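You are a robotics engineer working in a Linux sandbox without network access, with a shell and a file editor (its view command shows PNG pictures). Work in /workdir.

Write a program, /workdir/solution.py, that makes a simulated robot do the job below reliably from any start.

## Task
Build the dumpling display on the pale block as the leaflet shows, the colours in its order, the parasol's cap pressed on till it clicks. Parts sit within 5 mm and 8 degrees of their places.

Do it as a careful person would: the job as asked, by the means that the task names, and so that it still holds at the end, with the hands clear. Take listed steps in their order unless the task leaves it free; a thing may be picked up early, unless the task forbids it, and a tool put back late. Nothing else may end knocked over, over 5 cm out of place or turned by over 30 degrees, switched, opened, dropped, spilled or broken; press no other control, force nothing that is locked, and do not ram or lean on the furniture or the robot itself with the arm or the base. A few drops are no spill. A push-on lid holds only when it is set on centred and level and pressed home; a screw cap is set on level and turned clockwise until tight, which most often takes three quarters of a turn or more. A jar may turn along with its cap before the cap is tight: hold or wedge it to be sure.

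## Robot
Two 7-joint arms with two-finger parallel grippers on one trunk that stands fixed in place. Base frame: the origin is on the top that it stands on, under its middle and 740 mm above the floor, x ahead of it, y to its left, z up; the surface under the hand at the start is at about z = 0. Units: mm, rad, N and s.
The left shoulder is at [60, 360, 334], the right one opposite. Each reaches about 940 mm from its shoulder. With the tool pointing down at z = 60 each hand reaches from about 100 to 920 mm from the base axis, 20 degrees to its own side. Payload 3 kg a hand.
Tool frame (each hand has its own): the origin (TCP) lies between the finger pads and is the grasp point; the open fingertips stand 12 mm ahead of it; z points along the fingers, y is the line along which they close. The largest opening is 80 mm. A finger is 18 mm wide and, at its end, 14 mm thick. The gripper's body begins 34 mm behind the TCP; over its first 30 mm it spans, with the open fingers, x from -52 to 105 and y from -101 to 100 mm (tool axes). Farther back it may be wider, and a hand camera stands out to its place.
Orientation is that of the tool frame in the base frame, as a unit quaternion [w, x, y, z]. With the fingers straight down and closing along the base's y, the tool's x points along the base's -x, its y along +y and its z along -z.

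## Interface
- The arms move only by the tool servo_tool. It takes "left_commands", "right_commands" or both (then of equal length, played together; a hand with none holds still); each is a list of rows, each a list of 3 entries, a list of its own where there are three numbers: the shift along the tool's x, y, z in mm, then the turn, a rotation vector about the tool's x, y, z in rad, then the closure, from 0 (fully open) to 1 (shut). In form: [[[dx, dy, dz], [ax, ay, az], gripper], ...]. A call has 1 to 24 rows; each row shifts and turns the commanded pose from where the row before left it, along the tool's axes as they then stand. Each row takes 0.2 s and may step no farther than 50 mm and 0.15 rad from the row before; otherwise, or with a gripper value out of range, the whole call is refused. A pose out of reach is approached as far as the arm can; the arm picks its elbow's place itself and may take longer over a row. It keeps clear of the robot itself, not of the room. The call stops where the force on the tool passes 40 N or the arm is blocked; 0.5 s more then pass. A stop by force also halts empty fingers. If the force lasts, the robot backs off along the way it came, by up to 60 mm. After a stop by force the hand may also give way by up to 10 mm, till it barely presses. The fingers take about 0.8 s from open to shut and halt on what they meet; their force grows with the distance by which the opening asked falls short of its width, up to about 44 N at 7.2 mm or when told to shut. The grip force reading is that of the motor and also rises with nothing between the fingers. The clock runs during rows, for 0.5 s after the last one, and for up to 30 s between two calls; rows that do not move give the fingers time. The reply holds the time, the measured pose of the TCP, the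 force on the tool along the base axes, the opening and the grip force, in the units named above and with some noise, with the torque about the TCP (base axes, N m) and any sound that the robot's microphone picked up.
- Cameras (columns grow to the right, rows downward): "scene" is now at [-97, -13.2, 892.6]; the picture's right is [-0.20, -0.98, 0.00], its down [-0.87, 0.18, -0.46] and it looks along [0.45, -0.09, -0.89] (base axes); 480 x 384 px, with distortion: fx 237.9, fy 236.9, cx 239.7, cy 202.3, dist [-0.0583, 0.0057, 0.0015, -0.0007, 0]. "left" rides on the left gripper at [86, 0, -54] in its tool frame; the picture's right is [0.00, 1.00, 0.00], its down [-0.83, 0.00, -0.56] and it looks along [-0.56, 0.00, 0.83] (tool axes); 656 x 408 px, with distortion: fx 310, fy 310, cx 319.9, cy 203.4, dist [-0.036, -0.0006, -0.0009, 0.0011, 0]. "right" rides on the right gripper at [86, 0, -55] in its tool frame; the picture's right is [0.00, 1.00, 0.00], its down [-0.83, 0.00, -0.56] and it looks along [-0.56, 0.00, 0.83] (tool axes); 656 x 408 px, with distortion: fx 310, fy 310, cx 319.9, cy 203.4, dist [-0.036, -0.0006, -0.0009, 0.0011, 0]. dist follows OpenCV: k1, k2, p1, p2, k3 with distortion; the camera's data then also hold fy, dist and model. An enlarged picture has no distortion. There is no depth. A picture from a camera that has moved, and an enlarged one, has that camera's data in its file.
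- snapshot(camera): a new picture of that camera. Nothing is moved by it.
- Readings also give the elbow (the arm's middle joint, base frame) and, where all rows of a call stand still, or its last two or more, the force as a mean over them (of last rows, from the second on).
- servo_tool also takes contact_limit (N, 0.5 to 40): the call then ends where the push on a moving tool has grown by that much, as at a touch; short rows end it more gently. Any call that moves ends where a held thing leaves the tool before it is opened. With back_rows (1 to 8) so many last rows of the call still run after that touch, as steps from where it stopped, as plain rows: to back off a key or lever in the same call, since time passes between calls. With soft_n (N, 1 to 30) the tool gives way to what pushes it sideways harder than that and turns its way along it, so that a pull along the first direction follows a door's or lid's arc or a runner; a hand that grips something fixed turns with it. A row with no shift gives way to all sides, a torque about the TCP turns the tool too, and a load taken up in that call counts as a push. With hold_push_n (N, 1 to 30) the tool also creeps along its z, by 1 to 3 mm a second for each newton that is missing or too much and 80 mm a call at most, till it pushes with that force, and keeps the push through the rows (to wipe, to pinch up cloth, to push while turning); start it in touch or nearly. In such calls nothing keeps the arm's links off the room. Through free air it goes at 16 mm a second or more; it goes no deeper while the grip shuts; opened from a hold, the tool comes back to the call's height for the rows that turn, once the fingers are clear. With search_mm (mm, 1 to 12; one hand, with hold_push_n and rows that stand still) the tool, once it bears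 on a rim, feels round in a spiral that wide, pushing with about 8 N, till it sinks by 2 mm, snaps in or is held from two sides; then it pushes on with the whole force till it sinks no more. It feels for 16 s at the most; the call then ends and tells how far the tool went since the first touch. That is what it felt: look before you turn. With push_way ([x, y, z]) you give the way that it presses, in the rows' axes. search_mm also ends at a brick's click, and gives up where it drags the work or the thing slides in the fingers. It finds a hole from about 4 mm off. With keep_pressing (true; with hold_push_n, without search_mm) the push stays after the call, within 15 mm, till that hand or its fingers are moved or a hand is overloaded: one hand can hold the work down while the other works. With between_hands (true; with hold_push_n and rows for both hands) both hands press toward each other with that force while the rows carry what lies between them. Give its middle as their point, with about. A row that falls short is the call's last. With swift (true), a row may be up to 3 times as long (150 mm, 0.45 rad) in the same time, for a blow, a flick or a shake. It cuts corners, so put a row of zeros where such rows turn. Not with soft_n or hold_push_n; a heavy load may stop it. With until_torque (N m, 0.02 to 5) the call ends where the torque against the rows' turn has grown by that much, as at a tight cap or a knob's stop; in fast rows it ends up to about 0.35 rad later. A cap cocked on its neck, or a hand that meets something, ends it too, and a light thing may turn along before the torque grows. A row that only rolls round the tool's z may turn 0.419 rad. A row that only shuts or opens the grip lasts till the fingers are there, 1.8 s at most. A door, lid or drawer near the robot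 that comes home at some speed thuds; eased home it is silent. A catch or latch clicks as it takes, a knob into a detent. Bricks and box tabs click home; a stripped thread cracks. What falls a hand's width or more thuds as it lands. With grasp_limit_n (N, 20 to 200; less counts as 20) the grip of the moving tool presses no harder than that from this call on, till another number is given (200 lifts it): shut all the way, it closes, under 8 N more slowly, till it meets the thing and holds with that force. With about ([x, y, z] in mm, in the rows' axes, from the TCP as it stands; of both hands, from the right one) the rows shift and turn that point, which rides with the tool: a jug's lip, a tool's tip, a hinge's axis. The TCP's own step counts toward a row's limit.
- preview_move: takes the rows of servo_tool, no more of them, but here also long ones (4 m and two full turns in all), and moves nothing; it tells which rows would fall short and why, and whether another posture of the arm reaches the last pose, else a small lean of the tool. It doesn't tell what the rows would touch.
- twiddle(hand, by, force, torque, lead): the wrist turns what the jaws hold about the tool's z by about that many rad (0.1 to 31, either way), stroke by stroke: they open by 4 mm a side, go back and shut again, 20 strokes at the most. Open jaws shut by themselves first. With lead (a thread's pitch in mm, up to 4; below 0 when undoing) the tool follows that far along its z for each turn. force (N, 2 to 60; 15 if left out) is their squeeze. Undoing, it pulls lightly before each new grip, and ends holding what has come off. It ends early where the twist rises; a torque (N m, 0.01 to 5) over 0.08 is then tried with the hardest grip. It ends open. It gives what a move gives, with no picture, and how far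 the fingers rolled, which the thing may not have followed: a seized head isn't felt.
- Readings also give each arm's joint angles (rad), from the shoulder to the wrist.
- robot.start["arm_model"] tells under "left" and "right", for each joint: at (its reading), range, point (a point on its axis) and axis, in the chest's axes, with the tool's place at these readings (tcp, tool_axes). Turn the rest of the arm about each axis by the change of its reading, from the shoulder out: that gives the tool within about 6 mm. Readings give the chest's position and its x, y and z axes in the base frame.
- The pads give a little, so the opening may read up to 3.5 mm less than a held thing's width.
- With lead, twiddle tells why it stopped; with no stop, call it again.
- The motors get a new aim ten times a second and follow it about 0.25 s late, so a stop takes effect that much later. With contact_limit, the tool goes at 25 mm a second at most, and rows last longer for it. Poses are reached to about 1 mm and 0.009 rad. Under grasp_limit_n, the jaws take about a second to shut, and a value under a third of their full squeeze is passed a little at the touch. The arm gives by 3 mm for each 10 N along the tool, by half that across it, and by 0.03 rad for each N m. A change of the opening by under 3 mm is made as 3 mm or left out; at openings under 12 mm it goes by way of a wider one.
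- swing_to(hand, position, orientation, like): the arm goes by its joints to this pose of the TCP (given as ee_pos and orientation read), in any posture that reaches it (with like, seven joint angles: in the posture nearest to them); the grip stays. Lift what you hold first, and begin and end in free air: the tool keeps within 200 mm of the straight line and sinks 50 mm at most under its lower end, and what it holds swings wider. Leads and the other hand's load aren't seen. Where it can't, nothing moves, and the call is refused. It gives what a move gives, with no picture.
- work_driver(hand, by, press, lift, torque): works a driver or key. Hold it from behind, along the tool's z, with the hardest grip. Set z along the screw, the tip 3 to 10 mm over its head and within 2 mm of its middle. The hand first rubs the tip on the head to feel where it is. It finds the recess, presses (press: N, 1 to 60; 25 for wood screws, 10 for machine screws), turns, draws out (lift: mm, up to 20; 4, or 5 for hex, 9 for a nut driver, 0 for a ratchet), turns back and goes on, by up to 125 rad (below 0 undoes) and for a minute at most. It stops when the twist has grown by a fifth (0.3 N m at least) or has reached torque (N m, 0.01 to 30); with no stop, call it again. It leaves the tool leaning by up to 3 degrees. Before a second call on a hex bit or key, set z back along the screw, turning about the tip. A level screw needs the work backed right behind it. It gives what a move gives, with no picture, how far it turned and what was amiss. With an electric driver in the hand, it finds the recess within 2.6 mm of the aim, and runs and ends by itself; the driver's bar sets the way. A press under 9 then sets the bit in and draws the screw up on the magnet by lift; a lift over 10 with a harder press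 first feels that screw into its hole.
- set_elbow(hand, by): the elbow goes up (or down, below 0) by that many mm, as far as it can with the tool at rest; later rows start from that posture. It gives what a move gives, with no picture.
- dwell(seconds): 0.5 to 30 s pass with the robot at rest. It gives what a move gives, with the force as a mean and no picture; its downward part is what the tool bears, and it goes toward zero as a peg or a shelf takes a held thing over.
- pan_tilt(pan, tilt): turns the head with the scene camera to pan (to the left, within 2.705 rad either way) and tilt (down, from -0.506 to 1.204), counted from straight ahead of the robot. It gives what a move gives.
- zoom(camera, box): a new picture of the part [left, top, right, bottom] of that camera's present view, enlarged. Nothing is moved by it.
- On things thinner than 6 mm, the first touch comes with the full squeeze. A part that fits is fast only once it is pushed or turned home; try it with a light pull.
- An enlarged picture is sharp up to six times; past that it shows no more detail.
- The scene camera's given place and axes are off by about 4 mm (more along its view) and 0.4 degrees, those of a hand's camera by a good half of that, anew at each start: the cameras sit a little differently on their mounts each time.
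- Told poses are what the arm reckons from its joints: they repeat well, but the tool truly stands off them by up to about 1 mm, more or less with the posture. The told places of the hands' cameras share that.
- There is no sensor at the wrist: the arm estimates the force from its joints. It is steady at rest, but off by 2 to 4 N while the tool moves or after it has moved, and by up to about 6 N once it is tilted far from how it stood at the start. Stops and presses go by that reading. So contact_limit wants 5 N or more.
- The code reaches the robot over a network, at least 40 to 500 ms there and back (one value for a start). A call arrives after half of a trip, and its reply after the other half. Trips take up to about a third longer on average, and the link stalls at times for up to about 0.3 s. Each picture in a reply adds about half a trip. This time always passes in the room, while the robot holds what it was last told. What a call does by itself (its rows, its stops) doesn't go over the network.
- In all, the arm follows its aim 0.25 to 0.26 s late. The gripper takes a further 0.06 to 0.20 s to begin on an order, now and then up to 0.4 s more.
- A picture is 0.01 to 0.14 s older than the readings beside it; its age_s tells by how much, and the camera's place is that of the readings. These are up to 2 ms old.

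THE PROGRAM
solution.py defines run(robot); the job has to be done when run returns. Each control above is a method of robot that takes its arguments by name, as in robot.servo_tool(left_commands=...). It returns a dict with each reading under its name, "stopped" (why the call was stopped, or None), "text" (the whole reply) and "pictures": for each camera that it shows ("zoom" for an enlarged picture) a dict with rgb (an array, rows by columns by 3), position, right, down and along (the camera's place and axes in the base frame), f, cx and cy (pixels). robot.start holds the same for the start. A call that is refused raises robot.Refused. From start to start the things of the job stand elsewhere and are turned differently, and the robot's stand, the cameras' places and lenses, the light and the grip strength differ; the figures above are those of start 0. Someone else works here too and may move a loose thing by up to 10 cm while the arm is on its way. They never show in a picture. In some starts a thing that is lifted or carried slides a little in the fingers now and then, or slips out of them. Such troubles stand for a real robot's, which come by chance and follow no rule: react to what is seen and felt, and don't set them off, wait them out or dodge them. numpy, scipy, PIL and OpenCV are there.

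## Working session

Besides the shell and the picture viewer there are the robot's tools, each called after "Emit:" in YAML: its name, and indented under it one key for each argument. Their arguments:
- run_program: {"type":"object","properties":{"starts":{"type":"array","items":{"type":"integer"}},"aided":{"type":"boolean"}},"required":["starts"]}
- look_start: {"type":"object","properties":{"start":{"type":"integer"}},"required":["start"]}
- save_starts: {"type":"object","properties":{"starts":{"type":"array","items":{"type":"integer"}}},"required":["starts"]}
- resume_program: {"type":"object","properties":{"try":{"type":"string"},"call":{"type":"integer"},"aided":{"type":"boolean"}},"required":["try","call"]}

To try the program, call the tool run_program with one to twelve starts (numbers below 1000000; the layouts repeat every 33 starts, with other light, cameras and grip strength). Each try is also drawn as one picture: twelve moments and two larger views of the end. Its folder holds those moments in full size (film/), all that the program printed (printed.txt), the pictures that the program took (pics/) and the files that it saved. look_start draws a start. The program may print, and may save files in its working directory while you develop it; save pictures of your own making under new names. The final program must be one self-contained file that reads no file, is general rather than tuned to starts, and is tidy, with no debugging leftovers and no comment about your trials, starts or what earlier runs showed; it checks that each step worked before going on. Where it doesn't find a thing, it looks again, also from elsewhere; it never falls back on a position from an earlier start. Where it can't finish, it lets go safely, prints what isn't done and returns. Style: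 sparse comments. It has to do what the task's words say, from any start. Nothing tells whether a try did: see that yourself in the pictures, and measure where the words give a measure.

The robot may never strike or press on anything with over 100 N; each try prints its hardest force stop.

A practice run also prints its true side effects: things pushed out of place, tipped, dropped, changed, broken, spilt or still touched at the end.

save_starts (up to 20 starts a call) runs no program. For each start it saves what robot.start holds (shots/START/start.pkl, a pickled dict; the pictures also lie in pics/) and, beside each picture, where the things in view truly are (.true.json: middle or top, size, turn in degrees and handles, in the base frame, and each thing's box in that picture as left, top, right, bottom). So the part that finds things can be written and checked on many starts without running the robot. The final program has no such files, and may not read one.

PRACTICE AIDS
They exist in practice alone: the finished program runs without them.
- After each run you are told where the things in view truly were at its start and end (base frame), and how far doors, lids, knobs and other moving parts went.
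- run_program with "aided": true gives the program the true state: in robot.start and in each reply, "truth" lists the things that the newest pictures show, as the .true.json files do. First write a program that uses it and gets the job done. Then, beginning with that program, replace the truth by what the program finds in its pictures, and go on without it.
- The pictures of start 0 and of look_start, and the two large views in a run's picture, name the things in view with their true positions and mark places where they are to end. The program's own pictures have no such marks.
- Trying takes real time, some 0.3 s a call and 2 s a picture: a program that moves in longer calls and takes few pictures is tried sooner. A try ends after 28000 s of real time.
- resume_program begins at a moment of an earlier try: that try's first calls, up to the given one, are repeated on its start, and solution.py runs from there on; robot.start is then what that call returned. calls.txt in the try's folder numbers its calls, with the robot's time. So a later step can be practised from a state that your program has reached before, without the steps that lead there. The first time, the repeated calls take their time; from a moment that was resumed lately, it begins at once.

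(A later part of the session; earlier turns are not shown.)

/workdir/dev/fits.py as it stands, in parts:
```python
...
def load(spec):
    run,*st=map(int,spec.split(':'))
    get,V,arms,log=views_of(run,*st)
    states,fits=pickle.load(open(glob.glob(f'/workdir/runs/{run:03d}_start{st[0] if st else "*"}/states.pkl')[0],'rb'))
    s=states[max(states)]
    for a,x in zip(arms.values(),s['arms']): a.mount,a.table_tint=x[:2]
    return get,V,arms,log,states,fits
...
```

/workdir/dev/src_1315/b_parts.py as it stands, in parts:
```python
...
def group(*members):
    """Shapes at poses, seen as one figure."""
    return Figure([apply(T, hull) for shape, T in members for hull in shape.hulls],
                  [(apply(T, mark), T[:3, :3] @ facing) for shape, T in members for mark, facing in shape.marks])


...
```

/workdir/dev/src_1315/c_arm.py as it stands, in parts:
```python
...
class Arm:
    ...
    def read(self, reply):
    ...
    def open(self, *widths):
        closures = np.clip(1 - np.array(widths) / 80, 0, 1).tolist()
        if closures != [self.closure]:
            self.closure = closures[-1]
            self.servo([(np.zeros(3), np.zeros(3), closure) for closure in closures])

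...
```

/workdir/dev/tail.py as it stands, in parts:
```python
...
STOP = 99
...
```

```bash
cd /workdir; sed -n 760,830p dev/src/g_job.py; cat dev/src/c_arm.py; cat dev/build.sh; cat dev/drops.sh; cat dev/sum.sh
```

```text
            try:
                if part.seat is None:
                    self.survey([part])
                if part.seat is None:
                    raise Hopeless(f"the {part.name} is not to be found")
                if part.base is None:
                    self.swap_for_easier(part)
                if part.base is None:
                    self.restage(part)
                    if part.slot and self.onward(part, part.pose)[1] is part.slot:
                        self.move(part, *part.slot)
                if part is self.cap and not self.canopy.done:
                    self.install(self.canopy)
                self.move(part, *part.home)
                part.done = True
                return
            except Trouble as trouble:
                print(f"{part.name}: {trouble}")
        raise Hopeless(f"the {part.name} could not be put in its place")

    def review(self):
        """Looks at each finished stack from both sides, and stands it up again if it has been knocked aslant."""
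        for part in self.parts:
            if part.done and self.tops_off(part, part.base):
                with contextlib.suppress(Trouble):
                    for arm in self.arms:
                        self.park(arm)
                    offset = np.mean([self.confirm_from_afar(arm, part) for arm in self.arms], 0)
                    if part.base.kind is STICKS:  # it can only lean toward a flat side
                        offset = offset @ part.base.place[:3, 1]
                    if norm(offset) > TOLERANCE - 1.1 and np.isfinite(self.choose(part, part.pose, *part.home)[0]):
                        part.done = False
                        self.install(part)

    def leave(self):
        for arm in self.arms:
            with contextlib.suppress(Trouble, self.robot.Refused):
                self.set_down(arm)
                self.park(arm)


def run(robot):
    job = Job(robot)
    try:
        job.get_bearings()
        for _, parts in itertools.groupby(job.parts, lambda part: part.shape):
            job.look_ahead()
            for part in parts:
                job.install(part)
                if part.failed or part is job.cap:
                    job.review()
    except (Trouble, Hopeless, robot.Refused) as trouble:
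        print(f"Stopped: {trouble}. Not done:", ", ".join(part.name for part in job.parts if not part.done))
    job.leave()
# ---------------------------------------------------------------- arms

HAND = np.vstack([
    balls((-21, -101, -52), (21, 101, -34), 9), balls((-24, -103, -100), (24, 103, -50), 24),
    balls((-52, -18, -88), (-32, 18, -45), 10), balls((-53, -18, -53), (-45, 18, -45), 4),
    balls((-28, -103, -152), (28, 103, -96), 28),
    [[88, 0, -56, 21], [64, 0, -70, 11], [48, 0, -77, 11], [32, 0, -85, 11]],
    [[0, 0, -122, 46], [0, 0, -160, 46]]])
PALM = np.array([[0, y, -40, 51] for y in range(-50, 51, 25)])  # what the robot keeps away from its own foot
FINGER = np.array([[-2.5, 7, 5, 7], [2.5, 7, 5, 7], [-2.5, 8, -4, 7.5], [2.5, 8, -4, 7.5],
                   [0, 13, -15, 9.5], [0, 17, -27, 10.5], [-7, 7, 10, 2.8], [7, 7, 10, 2.8]])


def hand_spheres(opening):
    finger = FINGER + [0, opening / 2, 0, 0]
    return np.vstack([HAND, finger, finger * [1, -1, 1, 1]])


class Arm:
    """One arm: its model, its readings and its moves."""

    def __init__(self, robot, side):
        self.robot, self.side = robot, side
        model = robot.start["arm_model"][side]
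        chest = pose(robot.start["chest position"])
        chest[:3, :3] = np.transpose(robot.start["chest axes"])
        self.home = np.array(model["at"])
        self.low, self.high = np.transpose(model["range"])
        self.low[5] = 0  # bent back, the hand comes too near the forearm
        self.points = apply(chest, model["point"])
        self.axes = unit(np.array(model["axis"]) @ chest[:3, :3].T)
        self.skews = np.cross(np.eye(3), self.axes[:, None])
        self.tool = chest @ pose(model["tcp"], Rotation.from_matrix(np.transpose(model["tool_axes"])).as_rotvec())
        self.shoulder = self.points[1]
        self.bodies = self.link_spheres()
        self.foot = np.array([[*(self.shoulder + X * 28 - Z * down), 56] for down in (160, 200, 240)])
        self.mount = np.zeros(6)
        self.closure = 0.0
        self.trail = []
        self.held = self.grasp = self.in_hand = self.parked = self.table_tint = None
        self.heard_click = False
        self.read(robot.start)

    def link_spheres(self):
        p, a = self.points, self.axes
        forearm = a[4] * ((p[4] - p[3]) @ a[4])
        across = [-1, 0, 1]
        spheres = {
            0: [[*(p[1] - Z * down), 60] for down in (60, 110, 160)] + [[*(p[1] + a[1] * 68 * s), 60] for s in across],
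            2: [[*(p[1] + (p[2] - p[1]) * s), 62] for s in (.3, .5, .7, .85)]
            + [[*(p[3] + a[3] * 55 * s), 60] for s in across],
            4: [[*(p[4] - forearm * s), 60] for s in (.85, .7, .55, .4)]
            + [[*(p[4] - forearm * s + a[5] * 70 * t), 56] for s in (0, .2) for t in across],
            5: [[*(p[6] + unit(p[6] - spot(self.tool)) * up), 48] for up in (75, 105, 140)]}
        return {link: np.array(rows) for link, rows in spheres.items()}

    def links(self, q):
        turn = (q - self.home)[..., None, None]
        R = np.eye(3) + np.sin(turn) * self.skews + (1 - np.cos(turn)) * (self.skews @ self.skews)
        T = np.zeros(q.shape + (4, 4))
        T[..., :3, :3] = R
        T[..., :3, 3] = self.points - (R @ self.points[..., None])[..., 0]
        T[..., 3, 3] = 1
        for j in range(1, 7):
            T[..., j, :, :] = T[..., j - 1, :, :] @ T[..., j, :, :]
        return T

    def tcp(self, q):
        return self.links(q)[..., 6, :, :] @ self.tool

    def spheres(self, q, links=(0, 2, 4, 5)):
        T = self.links(q)
        return np.concatenate([carry(T[..., j, :, :], self.bodies[j]) for j in links], -2)

    def solve(self, goals, q, steps):
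        """Least joint motion from the postures q to the goals; also tells which got there."""
        for _ in range(steps):
            T = self.links(q)
            tool = T[:, 6] @ self.tool
            axes = (T[..., :3, :3] @ self.axes[..., None])[..., 0]
            points = (T[..., :3, :3] @ self.points[..., None])[..., 0] + spot(T)
            J = np.concatenate([np.cross(axes, spot(tool)[:, None] - points) / 300, axes], -1)
            error = np.hstack([(spot(goals) - spot(tool)) / 300, rotvec_of(goals @ inv(tool))])
            step = (J @ np.linalg.solve(J.transpose(0, 2, 1) @ J + 1e-3 * np.eye(6), error[..., None]))[..., 0]
            q = np.clip(q + step / np.maximum(1, 2 * np.abs(step).max(1, keepdims=True)), self.low, self.high)
        return q, norm(error, axis=1) < 3e-3

    def slack(self, q):
        return np.minimum(q - self.low, self.high - q).min(-1)

    def seeds(self, goals):
        """Postures to solve from: elbow up or swung to a side, wrist turned various ways."""
        wrist = spot(goals) - 200 * goals[:, :3, 2] - self.shoulder
        bearing = np.arctan2(wrist[:, 1], wrist[:, 0]) * np.sign(self.axes[0, 2])
        styles = [[0, 0, 0, 2.2, 0, 1, roll] for roll in (-2.4, -.8, .8)]
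        styles += [[s * .6, .3, -s * .6, 2.2, s * t, 1.2, roll] for s in (-1, 1) for t in (-1, 1) for roll in (-2, .4)]
        return np.array(styles) + bearing[:, None, None] * np.eye(7)[0]

    def read(self, reply):
        w, x, y, z = reply[self.side + "_orientation"]
        self.pose = pose(reply[self.side + "_ee_pos"], Rotation.from_quat([x, y, z, w]).as_rotvec())
        self.q = np.array(reply[self.side + "_joint angles"])
        self.width = reply[self.side + "_gripper_width"]
        self.load = -reply[self.side + "_contact_force"][2]
        self.heard_click |= any(sound in str(reply.get("heard")) for sound in ("snap", "click"))
        return reply

    def servo(self, rows, **options):
        rows = [[list(map(float, step)), list(map(float, turn)), closure] for step, turn, closure in rows]
        return self.read(self.robot.servo_tool(**{self.side + "_commands": rows}, **options))

    def slide(self, *goals, step=45, **options):
        """Goes straight through the goals; tells whether it was stopped on the way."""
        path = [self.pose]
        for goal in goals:
            way = inv(path[-1]) @ goal
            count = int(max(norm(spot(way)) / step, norm(rotvec_of(way)) / .13)) + 1
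            path += list(blend(path[-1], goal, np.arange(1, count + 1) / count))
        steps = inv(path[:-1]) @ np.array(path[1:])
        rows = list(zip(spot(steps), rotvec_of(steps), itertools.repeat(self.closure)))
        return any(self.servo(rows[i:i + 24], **options)["stopped"] for i in range(0, len(rows), 24))

    def settle(self, goal, point, within):
        """Brings a point of the tool frame over where the goal has it, always from one side, as the joints stick."""
        aim = goal
        for _ in range(4):
            aside = unit(np.cross(Z, spot(goal) - self.shoulder)) * 3 + Z * 6
            self.slide(pose(aside) @ aim, aim, step=20)
            miss = (apply(goal, point) - apply(self.pose, point)) * [1, 1, 0]
            if norm(miss) < within:
                break
            aim = pose(miss) @ self.pose

    def open(self, *widths):
        closures = np.clip(1 - np.array(widths) / 80, 0, 1).tolist()
        if closures != [self.closure]:
            self.closure = closures[-1]
            self.servo([(np.zeros(3), np.zeros(3), closure) for closure in closures])

    def let_go(self):
        """Opens by a little at first, so that what is left standing can't be flicked over."""
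        self.open(*[max(self.grasp.width, self.width + .7) + 3.8] * 3, self.grasp.opening)
        self.held = None

    def hand(self, opening=None):
        """Spheres, in the tool frame, for the hand and what it holds."""
        load = carry(self.in_hand, self.held.shape.spheres) if self.held else np.zeros((0, 4))
        return np.vstack([hand_spheres(self.width if opening is None else opening), load])

    def outline(self, q):
        return np.vstack([self.spheres(q), self.foot[1:] + [-24, 0, -15, 20], carry(self.tcp(q), hand_spheres(60))])

    def swing_call(self, q, goal):
        x, y, z, w = Rotation.from_matrix(goal[:3, :3]).as_quat().tolist()
        return self.read(self.robot.swing_to(hand=self.side, position=spot(goal).tolist(),
                                             orientation=[w, x, y, z], like=q.tolist()))

    def swing(self, q, goal=None):
        """Goes by the joints to the posture q, in two halves if need be; tells whether the robot allowed it."""
        goal, origin = self.tcp(q) if goal is None else goal, (self.q, self.pose)
        try:
            stopped = self.swing_call(q, goal)["stopped"]
        except self.robot.Refused:
            return np.abs(q - self.q).max() > 1.2 and self.swing((self.q + q) / 2) and self.swing(q, goal)
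        if stopped:
            with contextlib.suppress(self.robot.Refused):
                self.swing_call(*origin)
            raise Trouble(f"the {self.side} arm was stopped on its way")
        self.trail.append(origin[0])
        return True
#!/bin/bash
# build.sh [final | FOLDER CALL]
cd /workdir
if [ "$1" = final ]; then python3 -c "
import glob
open('solution.py','w').write('\n\n'.join(open(f).read().strip('\n')+'\n' for f in sorted(glob.glob('dev/src/[a-z]_*.py'))))"; exit; fi
cat dev/src/[a-z]_*.py dev/rec.py dev/tail.py > solution.py
if [ "$1" = survey ]; then sed -i "s/^SURVEY = False/SURVEY = True/" solution.py; elif [ -n "$1" ]; then sed -i "s/^RESUME = None/RESUME = ('$1', $2)/" solution.py; fi
python3 -m py_compile solution.py
#!/bin/bash
# drops.sh 'python dict' SEED
cd /workdir; dev/build.sh $3 $4; python3 - "$1" "$2" <<'P'
import sys
s=open('solution.py').read().replace("DROPS, SEED = {}, 0",f"DROPS, SEED = {sys.argv[1]}, {sys.argv[2]}"); open('solution.py','w').write(s)
P
python3 -m py_compile solution.py
#!/bin/bash
# sum.sh RUN [START...] : one line per run with the notable events
for d in /workdir/runs/$1_start${2:-*}; do echo; echo "== ${d##*_}"; sed 's/np.float64//g; s/np.int64//g; s/array//g; s/  */ /g; s/ dumpling//g; s/\[ /[/g' $d/trace.txt | awk '
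/INSTALL/{printf " |%s:%s",$4,$1; n=$4; next}
/ take /{printf " %s",toupper(substr($5,1,1)); next}
/SURVEY/{printf " SURVEY"; next}
/beside/{if(n>=12&&n<=15||n>=18) printf " b%s",$4; next}
/held d/{s=$0; gsub(/[][]/," ",s); split(s,a," "); if(a[5]^2+a[6]^2+a[7]^2>9||a[8]^2+a[9]^2+a[10]^2>9) printf " SLID@%s(%s,%s,%s;%s,%s,%s)",$1,a[5],a[6],a[7],a[8],a[9],a[10]; next}
/STOP/{s=$0; sub(/.*off/,"",s); gsub(/[][]/," ",s); split(s,a," "); if(a[3]>6&&n<19||$4=="None") printf " S%s",a[3]; next}
/refused/{printf " ref"; next}
/!!/{sub(/ [0-9]+s !!/,""); printf " [%s]",$0}'; done; echo
```

```bash
cd /workdir; grep -n -i "cap\|POLE\|COLLAR\|HUB" dev/src/b_parts.py; ls runs/057_start223/; grep -n "cap" runs/057_start223/trace.txt | head -60
```

```text
61:POLE_HOLE = shift(151, 18, 10)
64:RACK_POLE = shift(47, 32.6, 10)
65:SHOULDER, COLLAR, HUB_FOOT, CAP_SEAT, TRAY_FLOOR = 57.5, 152, 16, 174.5, 4
75:POLE = Shape(([(3.9, 0), (3.9, 148)], None), ([(7.5, 148), (7.5, COLLAR)], None),
76:             ([(2.95, COLLAR), (2.95, 182.5), (1.6, 184)], None))
79:CAP = Shape(([(8, 0), (8, 15), (4, 20)], None), marks=[(ring(4, 20), Z), (ring(4.4, 0), -Z)])
82:    ring(4.3, DECK - 11.6) + spot(POLE_HOLE),
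157:FALLEN_STICK, FALLEN_SIGN, FALLEN_CAP = resting(STICK, 2, 6), resting(SIGN, 3, 10), resting(CAP, 8, 30)
158:FALLEN_POLE = resting(POLE, 6.1, 6, tilt=88.6)
171:POLES = Kind("pole", POLE, (-.05, .15, -1.3), [
173:    Pinch(FALLEN_POLE[0], 168, yaw, lean, 6) for yaw, lean in PINCHES] + [
174:    Pinch(FALLEN_POLE[0], along, yaw, lean, 7.8, 1, makeshift=True)
175:    for along in (130, 95, 55, 15) for yaw, lean in PINCHES], 15, FALLEN_POLE)
178:CAPS = Kind("cap", CAP, (.13, -.65, -.45), [
182:    Pinch(FALLEN_CAP[0], 10, yaw, lean, 16, slack=(0, 2, 5, 6, 6, 6, 4)[abs(yaw % 180 - 90) // 15])
183:    for yaw in range(0, 360, 15) for lean in (22, 0, -15, -30, -40, -50, -54)], 15, FALLEN_CAP, [HERE])
calls.txt
film
film.png
log.pkl
pics
printed.txt
solution.py
states.pkl
trace.txt
21:45 45s   found cap (array([ 186.2, -386.5,    8. ]), array([0.4, 0.9, 0. ]))
334:397 675s  take cap right [-5.7  9.6 10.  82.7 42.1 42.1] at [ 186.2 -386.5    8. ]
335:401 691s    fit cap 0.92 d [-0.8 -1.4 -0. ] [0.  0.  0.1]
336:401 691s    fit cap 0.55 d [-0.9 -1.7  0.1] [ 0.  0. -0.]
337:401 691s    fit cap 0.92 d [-0.8 -1.4 -0. ] [0.  0.  0.1]
340:404 697s  give cap None
344:416 726s    fit cap 0.84 d [ 0.1 -0.5 -0. ] [0.  0.  0.5]
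346:416 726s INSTALL 19 cap
347:416 726s  take cap right [ -8.9   0.   14.    0.  120.    0. ] at [185.1 -29.1   8. ]
348:419 731s    fit cap 0.79 d [-1.   2.2  0.1] [ 0.  0. -0.]
349:419 731s    fit cap 0.49 d [-1.1  2.1 -0. ] [ 0.  -0.   0.3]
350:419 731s    fit cap 0.79 d [-1.   2.2  0.1] [ 0.  0. -0.]
353:422 737s  give cap pole
364:437 767s    fit cap 0.70 d [-0.7 -3.3 -0. ] [-0.5  0.1 -0. ]
366:437 767s  take cap right [ -8.9   0.   14.    0.  120.    0. ] at [ 375.1 -239.3  184.4]
369:439 772s    fit cap 0.42 d [0. 0. 0.] [-0.  0. -0.]
371:443 779s   !! grip the fingers did not get the cap
378:450 786s   found cap None
384:460 797s   found cap (array([410.5, 512.4,   8.1]), array([ 0.4, -0.9,  0. ]))
385:461 815s  take cap left [ -8.8   0.   14.    0.  135.    0. ] at [410.5 512.4   8.1]
386:464 819s    fit cap 0.23 d [-12.7  -6.2   0. ] [ 0.   0.  -1.3]
387:464 819s    fit cap 0.25 d [-11.2  -5.7   0. ] [0.  0.  8.2]
388:464 819s    fit cap 0.23 d [-12.7  -6.2   0. ] [ 0.   0.  -1.3]
389:464 819s   !! grip the cap is not where it was
396:473 825s   found cap (array([421.1, 503.3,   8.1]), array([-1., -0.,  0.]))
397:474 839s  take cap left [ -8.9   0.   14.    0.  120.    0. ] at [421.1 503.3   8.1]
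398:478 845s    fit cap 0.27 d [ 5.7 -2.4 -0. ] [-0.   0.  -0.8]
399:478 845s    fit cap 0.29 d [ 4.7 -2.2 -0. ] [ 0.   0.  -0.7]
400:478 845s    fit cap 0.27 d [ 5.7 -2.4 -0. ] [-0.   0.  -0.8]
401:478 845s   !! grip the cap is not where it was
408:492 855s   found cap (array([ 331.5, -277.8,    8. ]), array([-1., -0.,  0.]))
409:493 885s  take cap right [  2.3   8.5  11.3  92.3 -40.6   6.5] at [ 331.5 -277.8    8. ]
410:497 905s    fit cap 0.28 d [-2.1  0.   0. ] [ 0.   0.  -5.8]
411:497 905s    fit cap 0.35 d [ 1.9  7.6 -0. ] [  0.   0. -25.]
412:497 905s    fit cap 0.28 d [-2.1  0.   0. ] [ 0.   0.  -5.8]
413:497 905s   !! grip the cap is not where it was
420:506 918s   found cap None
426:516 931s   found cap (array([426.9, 503.7,   8.1]), array([-1., -0.,  0.]))
427:517 948s  take cap left [   7.9    0.    14.    -0.  -105.    -0. ] at [426.9 503.7   8.1]
428:521 954s    fit cap 0.24 d [-8.  -1.5 -0.1] [ 0.  -0.   1.3]
429:521 954s    fit cap 0.23 d [-2.8 -2.4  0. ] [ 0. -0.  1.]
430:521 954s    fit cap 0.24 d [-8.  -1.5 -0.1] [ 0.  -0.   1.3]
431:521 954s   !! grip the cap is not where it was
438:532 963s   found cap (array([470. , 506.5,   8.1]), array([ 1., -0.,  0.]))
439:533 976s  take cap left [ -7.9   0.   14.    0.  105.    0. ] at [470.  506.5   8.1]
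440:536 980s    fit cap 0.27 d [ 4.  -3.8 -0. ] [-0. -0.  1.]
441:536 980s    fit cap 0.29 d [ 3.8 -3.4 -0. ] [-0.  0.  1.]
442:536 980s    fit cap 0.27 d [ 4.  -3.8 -0. ] [-0. -0.  1.]
443:536 980s   !! grip the cap is not where it was
450:548 986s   found cap (array([ 724.3, -538.9,    8.1]), array([0.3, 0.9, 0. ]))
```

```bash
cd /workdir; sed -n 346,378p runs/057_start223/trace.txt | cut -c1-250; sed -n 420,445p runs/057_start223/calls.txt | cut -c1-260; ls runs/057_start223/pics | awk -F_ '$1>=420 && $1<=446'; cat dev/rec.py; cat dev/tail.py
```

```text
416 726s INSTALL 19 cap
416 726s  take cap right [ -8.9   0.   14.    0.  120.    0. ] at [185.1 -29.1   8. ]
419 731s    fit cap 0.79 d [-1.   2.2  0.1] [ 0.  0. -0.]
419 731s    fit cap 0.49 d [-1.1  2.1 -0. ] [ 0.  -0.   0.3]
419 731s    fit cap 0.79 d [-1.   2.2  0.1] [ 0.  0. -0.]
420 735s    slide 9  off [0.  0.3 1. ] F [-0.5, -1.5, 1.5] w 28.4 
421 736s  took w 15.1 inhand [   7.5   -0.    15.6    0.1 -119.8   -0.1]
422 737s  give cap pole
425 744s    held d [ 0.4  0.2 -0.4] [ 0.   0.9 -0.2]
427 746s    fit block 0.42 d [0. 0. 0.] [0. 0. 0.]
427 746s    fit pole 0.56 d [1.5 0.8 0.2] [ 1.3 -0.1 -0.2]
429 749s    settled [ 0.2 -0.2 -0.4]
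430 751s    slide 8 STOP off [-0.4  0.1  4. ] F [1.0, -2.8, 0.8] w 15.1 
431 754s    slide 20  off [ 0.6 -0.   1.1] F [2.0, -3.5, 4.3] w 15.1 
432 757s    slide 32  off [ 1.5 -1.4  3.3] F [2.2, -5.2, 16.1] w 15.1 
433 758s    slide 8  off [ 1.1 -1.1 -0.1] F [4.5, -7.6, 16.3] w 15.1 
437 767s    fit block 0.96 d [ 0.5 -1.   0. ] [ 0.   0.  -0.1]
437 767s    fit pole 0.56 d [0.6 1.3 0. ] [-1.4 -1.1 -0. ]
437 767s    fit cap 0.70 d [-0.7 -3.3 -0. ] [-0.5  0.1 -0. ]
437 767s    beside 4.4 [-3.5  2.7 -0. ] base [-2.  -0.9]
437 767s  take cap right [ -8.9   0.   14.    0.  120.    0. ] at [ 375.1 -239.3  184.4]
439 772s    fit block 0.42 d [0. 0. 0.] [0. 0. 0.]
439 772s    fit pole 0.49 d [ 1.1 -0.4  0.1] [ 0.2 -0.1 -0.1]
439 772s    fit cap 0.42 d [0. 0. 0.] [-0.  0. -0.]
440 776s    slide 9  off [-0.5  0.9  0.4] F [-0.2, -3.4, -0.3] w 28.6 
443 779s   !! grip the fingers did not get the cap
443 779s SURVEY 1
449 786s    fit block 0.95 d [-0.4 -0.3  0. ] [ 0.   0.  -0.2]
449 786s    fit block 0.95 d [-0.8 -1.5  0. ] [ 0.   0.  -0.1]
449 786s    fit block 0.95 d [-0. -0.  0.] [0. 0. 0.]
449 786s    fit block 0.95 d [-0.4 -1.1  0. ] [0.  0.  0.1]
449 786s  fixtures block [359.1 -93.9 -89.8] leaflet [621.2  -2.9  -3.1] tray [ 307.1  250.5 -110.6] rack [ 386.7 -444.   -72.9] (np.float64(746.9458851201023), np.int64(700))
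450 786s   found cap None
420 734.6 s servo_tool
421 735.6 s servo_tool
422 737.1 s servo_tool
423 740.4 s swing_to
424 744.1 s swing_to
425 744.2 s zoom
426 746.0 s dwell
427 746.1 s zoom
428 747.5 s servo_tool
429 748.6 s servo_tool
430 750.9 s servo_tool
431 753.8 s servo_tool
432 756.6 s servo_tool
433 757.9 s servo_tool
434 761.0 s servo_tool
435 762.0 s servo_tool
436 766.6 s swing_to
437 766.8 s zoom
438 772.1 s swing_to
439 772.2 s zoom
440 775.8 s servo_tool
441 777.0 s servo_tool
442 778.2 s servo_tool
443 779.3 s servo_tool
444 780.6 s servo_tool
445 781.8 s servo_tool
422_zoom.json
422_zoom.png
427_zoom.json
427_zoom.png
433_zoom.json
433_zoom.png
435_zoom.json
435_zoom.png
443_zoom.json
443_zoom.png


# ---- dev only
import pickle, time
LIMIT = 3400
class Rec:
    over = False
    def __init__(s, robot):
        s.robot = robot; s.start = robot.start; s.Refused = robot.Refused; s.log = []; s.t0 = time.time()
    def __getattr__(s, name):
        def call(**kw):
            t = time.time()
            if t - s.t0 > LIMIT and not s.over: s.over = True; raise Hopeless('dev time limit')
            try:
                r = getattr(s.robot, name)(**kw)
            except s.robot.Refused as e:
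                s.log.append((name, kw, str(e), time.time() - t)); raise
            c = dict(r); c['pictures'] = {k: dict(v, rgb=cv2.imencode('.png', v['rgb'])[1]) for k, v in r.get('pictures', {}).items()}
            s.log.append((name, kw, c, time.time() - t))
            return r
        return call
    def save(s):
        pickle.dump((s.start, s.log), open('log.pkl', 'wb'))
        print('calls', len(s.log), 'real', round(time.time() - s.t0), 'in calls', round(sum(l[3] for l in s.log)))

RESUME = None
SURVEY = False
STOP = 99
LOST = []
import os
DROPS, SEED = {}, 0
np.set_printoptions(precision=1, suppress=True, linewidth=200)
def six(T): return np.r_[spot(T), np.degrees(rotvec_of(T))]
_run = run
def run(robot):
    r = Rec(robot); out = open('trace.txt', 'w'); states = {}; fits = []
    base0 = 0
    if RESUME:
        folder, base0 = RESUME
        s0 = pickle.load(open(f'/workdir/runs/{folder}/log.pkl', 'rb'))[0]
        r.start = dict(s0, **{k: v for k, v in robot.start.items() if k != 'pictures'})
    def now():
        for l in r.log[::-1]:
            if isinstance(l[2], dict) and 't' in l[2]: return l[2]['t']
        return 0
    def say(*a): print(len(r.log) + base0, f'{now():.0f}s', *a, file=out, flush=True)
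    def wrap(cls, name, before=None, after=None):
        f = getattr(cls, name)
        def g(*a, **k):
            c = before(*a, **k) if before else None
            try: v = f(*a, **k)
            except Trouble as e:
                say('  !!', name, e); raise
            if after: after(c, v, *a, **k)
            return v
        setattr(cls, name, g)
    def fit_after(c, v, j, view, thing, *a, **k):
        fits.append((len(r.log) + base0, thing.name, c, v[0], v[1]))
        if not quiet: say('   fit', thing.name, f'{v[1]:.2f}', 'd', spot(v[0]) - spot(c), np.degrees(rotvec_of(v[0] @ inv(c))))
    quiet = []
    wrap(Job, 'fit', lambda j, v, t, *a, **k: t.pose, fit_after)
    wrap(Job, 'find_loose', lambda *a: quiet.append(1), lambda c, v, j, vs, ps: (quiet.clear(), [say('  found', p.name, None if p.seat is None else (spot(p.pose), p.pose[:3, 2])) for p in ps]))
    wrap(Job, 'find_fixtures', None, lambda c, v, j, vs: say(' fixtures', *[f'{t.name} {None if t.seat is None else six(t.pose)[[0, 1, 5]]}' for t in j.fixtures], j.walls))
    def held_after(c, v, j, a):
        fits.append((len(r.log) + base0, a.held.name, a.pose @ c, a.pose @ a.in_hand, -1))
        say('   held', 'd', spot(a.in_hand) - spot(c), np.degrees(rotvec_of(a.in_hand @ inv(c))))
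    wrap(Job, 'refit_held', lambda j, a: a.in_hand, held_after)
    def save_state(j, *a):
        T = j.fixtures + j.parts
        states[len(r.log) + base0] = dict(things=[(None if t.base is None else T.index(t.base), t.seat, getattr(t, 'done', 0)) for t in T],
            arms=[(a.mount, a.table_tint, a.parked, a.closure) for a in j.arms], walls=j.walls, room=j.room)
    wrap(Job, 'install', lambda j, p: (save_state(j), say('INSTALL', j.parts.index(p), p.name)))
    wrap(Job, 'look_ahead', save_state)
    wrap(Job, 'grip', lambda j, a, p, g: say(' take', p.name, a.side, six(g.tool), 'at', spot(p.pose)), lambda c, v, j, a, p, g: say(' took w', a.width, 'inhand', six(a.in_hand)))
    wrap(Job, 'give', lambda j, a, b, s: say(' give', a.held.name, b and b.name))
    wrap(Job, 'confirm', None, lambda c, v, j, a, p: say('   beside', round(norm(v), 1), v, 'base', None if p.base is None else (inv(j.block.pose) @ p.base.pose)[:2, 2] * 57.3))
    wrap(Job, 'draw_out', None, lambda c, v, j, a, T: say('   drawn', r.log[-1][2][a.side + '_contact_force']))
    wrap(Job, 'survey', lambda j, n: say('SURVEY', len(n)))
    wrap(Job, 'get_bearings', None, lambda c, v, j: say('mounts', *[a.mount * [1, 1, 1, 57, 57, 57] for a in j.arms], 'block', six(j.block.pose)))
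    wrap(Arm, 'settle', None, lambda c, v, a, g, p, w: say('   settled', apply(a.pose, p) - apply(g, p)))
    def slide_after(c, v, a, *g, **k):
        if 'contact_limit' in k or v: say('   slide', k.get('contact_limit'), 'STOP' if v else '', 'off', spot(a.pose) - spot(g[-1]), 'F', r.log[-1][2][a.side + '_contact_force'], 'w', a.width, r.log[-1][2].get('heard', ''))
    wrap(Arm, 'slide', None, slide_after)
    wrap(Arm, 'swing', None, lambda c, v, a, q, *g: v or say('   refused', a.side, np.round(q * 10), spot(a.tcp(q))))
    if RESUME:
        _install = Job.install; Job.install = lambda j, p: p.done or _install(j, p)
        def get_bearings(j):
            s = pickle.load(open(f'/workdir/runs/{folder}/states.pkl', 'rb'))[0][base0]; T = j.fixtures + j.parts
            for t, (b, seat, done) in zip(T, s['things']): t.base, t.seat, t.done = None if b is None else T[b], seat, done
            for a, x in zip(j.arms, s['arms']): a.mount, a.table_tint, a.parked, a.closure = x
            j.walls, j.room = s['walls'], s['room']
            for i in LOST: j.parts[i].base = j.parts[i].seat = None; j.parts[i].failed = [(j.arms[1], j.parts[i].kind.grasps[0])]
            old = pickle.load(open(f'/workdir/runs/{folder}/log.pkl', 'rb'))[1]
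            k = int([l for l in open(f'/workdir/runs/{folder}/trace.txt') if 'SURVEY' in l][0].split()[0])
            k += [l[1].get('camera') for l in old[k:]].index('scene'); j.first_views = {}
            for i, a in enumerate(j.arms):
                here = r.start; a.read([l[2] for l in old[:k] if isinstance(l[2], dict) and 'left_ee_pos' in l[2]][-1])
                p = old[k + 1 + i][2]['pictures'][a.side]; j.first_views[a] = View(dict(p, rgb=cv2.imdecode(p['rgb'], 1)), a); a.read(here)
        Job.get_bearings = get_bearings
    start = int(os.getcwd().split('start')[-1].split('_')[0])
    if start in DROPS:
        drops, skips = map(list, DROPS[start]); rng = np.random.default_rng(start + SEED); _give = Job.give; _inst = Job.install
        def give(j, arm, base, seat):
            p = arm.held
            if j.parts.index(p) in drops and base is p.home[0]:
                drops.remove(j.parts.index(p)); s = rng.uniform(.15, .8); d = (spot(p.place) - spot(arm.pose @ arm.in_hand)) * [1, 1, 0]
                top = j.giving(p, *p.home, inv(arm.in_hand))[0, -1, 2, 3]
                for extra in (0, 40, 80, 120):
                    try: j.go(arm, (pose(d * s + Z * ((top - arm.pose[2, 3]) * s + extra)) @ arm.pose)[None, None], arm.grasp.opening); break
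                    except Trouble: pass
                say('  !! DROP at', spot(arm.pose)); step = arm.pose[:3, :3].T @ (unit(d) * 12 + Z * 4)
                arm.servo([(step, np.zeros(3), 1 - (arm.grasp.width + 6) / 80)] * 3); arm.servo([(np.zeros(3), np.zeros(3), 1.)])
            _give(j, arm, base, seat)
        def inst(j, p):
            if j.parts.index(p) in skips: p.done = True
            if j.parts.index(p) in skips or p.home[0] in j.parts and not p.home[0].done: return
            try: _inst(j, p)
            except Hopeless as e:
                say('  !! HOPELESS', e)
                if r.over: raise
        Job.give, Job.install = give, inst
    _inst2 = Job.install
    def inst2(j, p):
        if j.parts.index(p) > STOP: raise Hopeless('stop')
        _inst2(j, p)
    Job.install = inst2
    if SURVEY:
        def halt(j):
            save_state(j); raise Hopeless('survey only')
        Job.look_ahead = halt
    try: _run(r)
    finally:
        for k, l in enumerate(r.log):
            if isinstance(l[2], dict) and 'heard' in l[2]: print('heard', k + 1 + base0, l[2]['heard'])
        r.save(); pickle.dump((states, fits), open('states.pkl', 'wb')); print('robot time', round(now()))
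```

```bash
cd /workdir; python3 - <<'P'
import pickle, cv2, numpy as np
s,log=pickle.load(open('runs/057_start223/log.pkl','rb'))
ims=[]
for k in (425,427,437,439):
    l=log[k-1]; p=list(l[2]['pictures'].values())[0]
    im=cv2.imdecode(p['rgb'],1)[...,::-1]; ims.append(cv2.resize(im,(820,510)))
cv2.imwrite('/tmp/v.png',np.vstack([np.hstack(ims[:2]),np.hstack(ims[2:])]))
for k in range(428,436):
    l=log[k-1]; r=l[2]
    print(k,l[0],r['right_ee_pos'],r['right_contact_force'],r['right_wrist_torque'],r['right_gripper_width'],r.get('heard'),r['stopped'])
P
```

```text
428 servo_tool [387.3, -256.5, 213.6] [0.4, -2.7, 0.4] [0.07, 0.08, -0.27] 15.1 None None
429 servo_tool [387.3, -256.5, 213.6] [1.4, -3.0, 0.3] [0.01, 0.23, -0.28] 15.1 None None
430 servo_tool [386.4, -255.8, 199.5] [1.0, -2.8, 0.8] [0.1, 0.2, -0.12] 15.1 None stopped in row 7 (right hand): the force on the tool changed by as much as was asked; the commanded pose now lies on the row's line, as far along as the tool got
431 servo_tool [386.8, -255.4, 184.6] [2.0, -3.5, 4.3] [0.04, 0.08, -0.05] 15.1 None None
432 servo_tool [388.1, -256.4, 171.9] [2.2, -5.2, 16.1] [0.16, 0.14, -0.14] 15.1 None None
433 servo_tool [385.7, -252.6, 172.2] [4.5, -7.6, 16.3] [0.24, 0.15, -0.09] 15.1 None None
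434 servo_tool [388.4, -254.8, 173.8] [0.0, -2.8, 0.6] [-0.01, 0.02, -0.33] 28.6 thud None
435 servo_tool [382.5, -250.1, 222.7] [-0.7, -2.3, -0.6] [0.09, 0.06, -0.25] 28.6 None None
```

View /tmp/v.png

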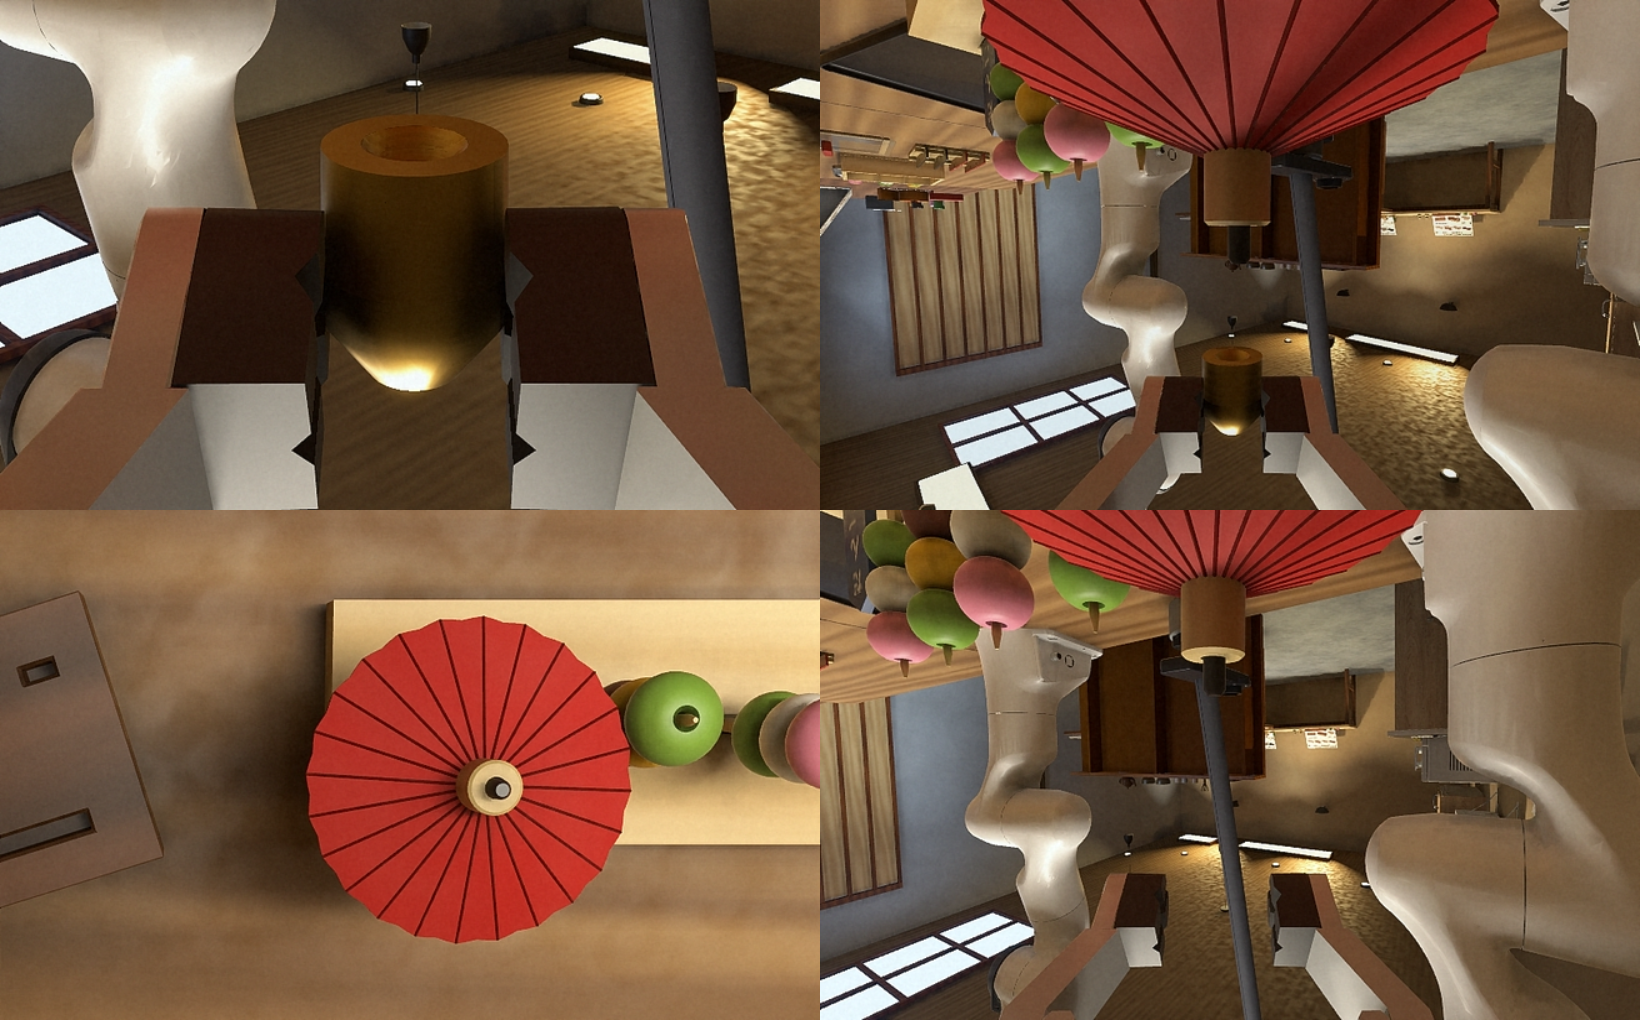

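```bash
cd /workdir; cat dev/st.py | head -60; python3 - <<'P'
import glob,re,pickle,numpy as np
np.set_printoptions(precision=1,suppress=True)
for d in sorted(glob.glob('runs/0[45]*_start*')):
    try: L=open(d+'/trace.txt').read().split('\n'); st,fits=pickle.load(open(d+'/states.pkl','rb'))
    except Exception: continue
    idx=[i for i,l in enumerate(L) if 'give cap pole' in l]
    for i in idx:
        tk=[l for l in L[:i] if ' take cap' in l][-1]
        g=re.search(r'\[(.*?)\]',tk).group(1).split()
        k0=int(L[i].split()[0]); seg=[]
        for l in L[i+1:i+30]:
            if 'beside' in l or '!!' in l or 'take' in l: break
            seg.append(l)
        sl=[re.sub(r'\s+',' ',re.sub(r'.*slide (\d+) (STOP)?\s*off \[(.*?)\].* w \S+ ?(.*)',lambda m:f"{m[1]}{'S' if m[2] else ''}:{m[3].split()[2]}{'*' if m[4] else ''}",l)) for l in seg if 'slide' in l]
        pf=[f for f in fits if f[0]>k0 and f[1]=='pole']; cf=[f for f in fits if f[0]>k0 and f[1]=='cap']
        if not pf: continue
        f=pf[0]; top=lambda T:(T@[0,0,184,1])[:3]
        bl=[x for x in fits if x[0]==f[0] and x[1]=='block']
        print(d[5:], tk.split()[4][0], g[0],g[4], f'blk {bl[0][4]:.2f}' if bl else '', f'pole {f[4]:.2f}', (top(f[3])-top(f[2]))[:2], ' '.join(sl))
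P
```

```text
import sys; sys.path.insert(0,'/workdir')
from dev.fits import *
def job_at(spec,key,call=None):
    run,*st=map(int,spec.split(':'))
    d=glob.glob(f'/workdir/runs/{run:03d}_start{st[0] if st else "*"}')[0]
    s0,log=pickle.load(open(d+'/log.pkl','rb'))[:2]; states,fits=pickle.load(open(d+'/states.pkl','rb'))
    j=Job(Rb(s0)); s=states[key]; T=j.fixtures+j.parts
    for t,(b,seat,done) in zip(T,s['things']): t.base,t.seat,t.done=None if b is None else T[b],seat,done
    for a,x in zip(j.arms,s['arms']): a.mount,a.table_tint,a.parked,a.closure=x
    j.walls,j.room=s['walls'],s['room']
    r=[l[2] for l in log[:call or key] if isinstance(l[2],dict) and 'left_ee_pos' in l[2]][-1]
    for a in j.arms: a.read(r)
    return j
045_start34 r -8.8 135. blk 0.42 pole 0.52 [-0.5 -0.1] 8:3.2 20S:11.7* 8:0.8
045_start37 r -7.9 105. blk 0.42 pole 0.76 [0.3 0.3] 8S:3.1* 8:0.4
045_start39 r -0. -85.2 blk 0.42 pole 0.57 [-0.5  0.3] 8S:2.8* 8:0.3
045_start41 r 7.9 -105. blk 0.42 pole 0.70 [-0.9 -0.3] 8S:3.6* 8:-0.
045_start47 r -8.9 120. blk 0.42 pole 0.68 [ 0.8 -1. ] 8S:3.4* 8:-0.1
045_start50 r -8.9 120. blk 0.42 pole 0.49 [ 1.8 -0.7] 8S:3.6 20S:14.8* 8:-0.3
045_start88 l -8.9 120. blk 0.42 pole 0.58 [ 0.9 -1.4] 8S:3.3 20S:15.* 8:-0.6
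046_start56 r -7.9 105. blk 0.42 pole 0.69 [ 0.2 -2.3] 8S:1.9* 8:0.2
046_start57 r -8.9 120. blk 0.42 pole 0.55 [1.4 0. ] 8S:2.6* 8:0.1
046_start60 r -8.9 120. blk 0.42 pole 0.55 [ 2.4 -1.3] 8:2.5 20S:13.7* 8:-0.
046_start61 l -8.9 120. blk 0.42 pole 0.59 [ 1.6 -0.9] 8:2.5 20:5.7* 8:-0.9
046_start62 l -8.9 120. blk 0.42 pole 0.57 [ 0.  -0.2] 8S:2.8 20S:13.9* 8:-0.2
046_start63 r -8.9 120. blk 0.42 pole 0.58 [ 0.9 -1.8] 8S:3.4* 8:-0.3
046_start64 r -8.8 135. blk 0.42 pole 0.59 [-0.5 -0.3] 8S:3.3* 8:-0.2
051_start132 r -8.8 135. blk 0.42 pole 0.57 [-1.9 -2.2] 8S:2.* 8:0.1
051_start135 r -8.8 135. blk 0.42 pole 0.53 [-0.2 -2.3] 8S:2.1* 8:0.2
051_start137 r -8.9 120. blk 0.42 pole 0.57 [0.5 0.1] 8S:3.1* 8:-0.1
051_start143 r -8.9 120. blk 0.42 pole 0.51 [ 3.1 -0.6] 8:1.7 20S:13.7* 8:0.2
051_start149 r -8.9 120. blk 0.42 pole 0.59 [ 3.2 -0.8] 8S:2.5* 8:-0.4
051_start152 r -8.8 135. blk 0.42 pole 0.56 [-0.1  0.6] 8S:3.6 20S:15.* 8:-0.1
051_start162 r -8.9 120. blk 0.42 pole 0.69 [ 2.6 -0.5] 8S:3.4 20S:14.9* 8:0.1
051_start164 r -8.8 135. blk 0.42 pole 0.58 [-1.  -0.1] 8S:3.3* 8:-0.2
052_start167 r -8.9 120. blk 0.42 pole 0.62 [0.8 0.1] 
052_start167 l -8.8 135. blk 0.42 pole 0.62 [0.8 0.1] 8:3.3 20S:14.8* 8:-0.
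052_start174 r -8.8 135. blk 0.42 pole 0.57 [-0.8 -0.8] 8S:3.7* 8:0.
052_start178 l 7.9 -105. blk 0.42 pole 0.74 [-0.8  1.5] 8:2.5 20S:15.1* 8:0.1
052_start184 r -8.9 120. blk 0.42 pole 0.72 [ 1.8 -0.6] 8S:2.3* 8:0.1
053_start199 r -8.9 120. blk 0.42 pole 0.58 [ 1.8 -0.5] 8:3.3 20S:13.2* 8:0.1
053_start200 r -8.9 120. blk 0.42 pole 0.58 [-0.2  0.4] 8S:2.8* 8:0.4
053_start202 r -7.9 105. blk 0.42 pole 0.81 [ 1.  -0.7] 8S:3.1 20S:14.7* 8:-0.
053_start204 r -0. -85.2 blk 0.42 pole 0.71 [0.  1.1] 8S:2.6* 8:0.1
053_start205 l -7.9 105. blk 0.42 pole 0.71 [1.4 1.3] 8:2.7 20S:15.3* 8:0.
053_start206 r -8.9 120. blk 0.42 pole 0.55 [-0.4 -0. ] 8S:3.* 8:0.1
053_start207 r 7.9 -105. blk 0.42 pole 0.68 [-0.1  0. ] 8S:3.4* 8:-0.
053_start208 r 0. -165. blk 0.90 pole 0.53 [-3.5 -0.8] 8S:3.3* 8:0.8
054_start210 r -8.9 120. blk 0.42 pole 0.58 [ 0.7 -0.5] 8S:2.5 20S:14.7* 8:-0.1
054_start211 l 7.9 -105. blk 0.42 pole 0.61 [ 0.7 -0.8] 8S:4.6 20S:14.7* 8:0.
054_start212 r -8.9 120. blk 0.42 pole 0.54 [-0.8 -0.1] 8S:3.7* 8:-0.
054_start213 r -8.9 120. blk 0.42 pole 0.60 [ 2.4 -2.1] 8S:2.2* 8:0.4
054_start216 r -8.9 120. blk 0.42 pole 0.68 [-0.  -0.2] 
054_start216 r -7.9 105. blk 0.42 pole 0.68 [-0.  -0.2] 8:2.9 20S:15.1* 8:-0.1
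054_start217 r -8.9 120. blk 0.42 pole 0.57 [ 2.  -1.4] 8S:2.9 20S:14.8* 8:0.1
054_start219 r -8.9 120. blk 0.42 pole 0.65 [-1.3  0.8] 8S:3.2* 8:-0.3
056_start247 r -8.8 135. blk 0.42 pole 0.61 [-1.4 -0.9] 8S:3.5* 8:0.1
056_start280 r -8.8 135. blk 0.42 pole 0.55 [-0.1 -0.7] 8S:3.5 20S:14.7* 8:0.2
056_start313 r -8.9 120. blk 0.42 pole 0.60 [ 0.  -2.3] 8S:2.7* 8:0.2
056_start346 r -8.9 120. blk 0.42 pole 0.63 [ 1.8 -2. ] 8S:2.7* 8:0.2
057_start220 l -8.9 120. blk 0.42 pole 0.56 [ 1.1 -0.2] 8S:3. 20S:14.3* 8:-0.1
057_start221 r -7.9 105. blk 0.42 pole 0.63 [-1.  -0.9] 8S:3.2 20S:13.9* 8:0.3
057_start222 r -8.9 120. blk 0.42 pole 0.58 [ 0.5 -1.5] 8S:2.2* 8:-0.1
057_start223 r -8.9 120. blk 0.42 pole 0.56 [ 1.  -3.4] 8S:4. 20:1.1 32:3.3 8:-0.1
057_start224 r -8.9 120. blk 0.42 pole 0.61 [ 0.6 -0.2] 8S:3.1 20S:14.9* 8:-0.1
057_start225 r -8.9 120. blk 0.42 pole 0.57 [-0.   0.2] 8S:3.4 20S:14.8* 8:-0.
057_start226 l -8.8 135. blk 0.42 pole 0.58 [-0.9  0.5] 8:4.1 20S:9.5* 8:-0.1
057_start227 r -8.9 120. blk 0.42 pole 0.66 [ 1.7 -1.7] 8S:10.8 8S:2.8* 8:0.2
```

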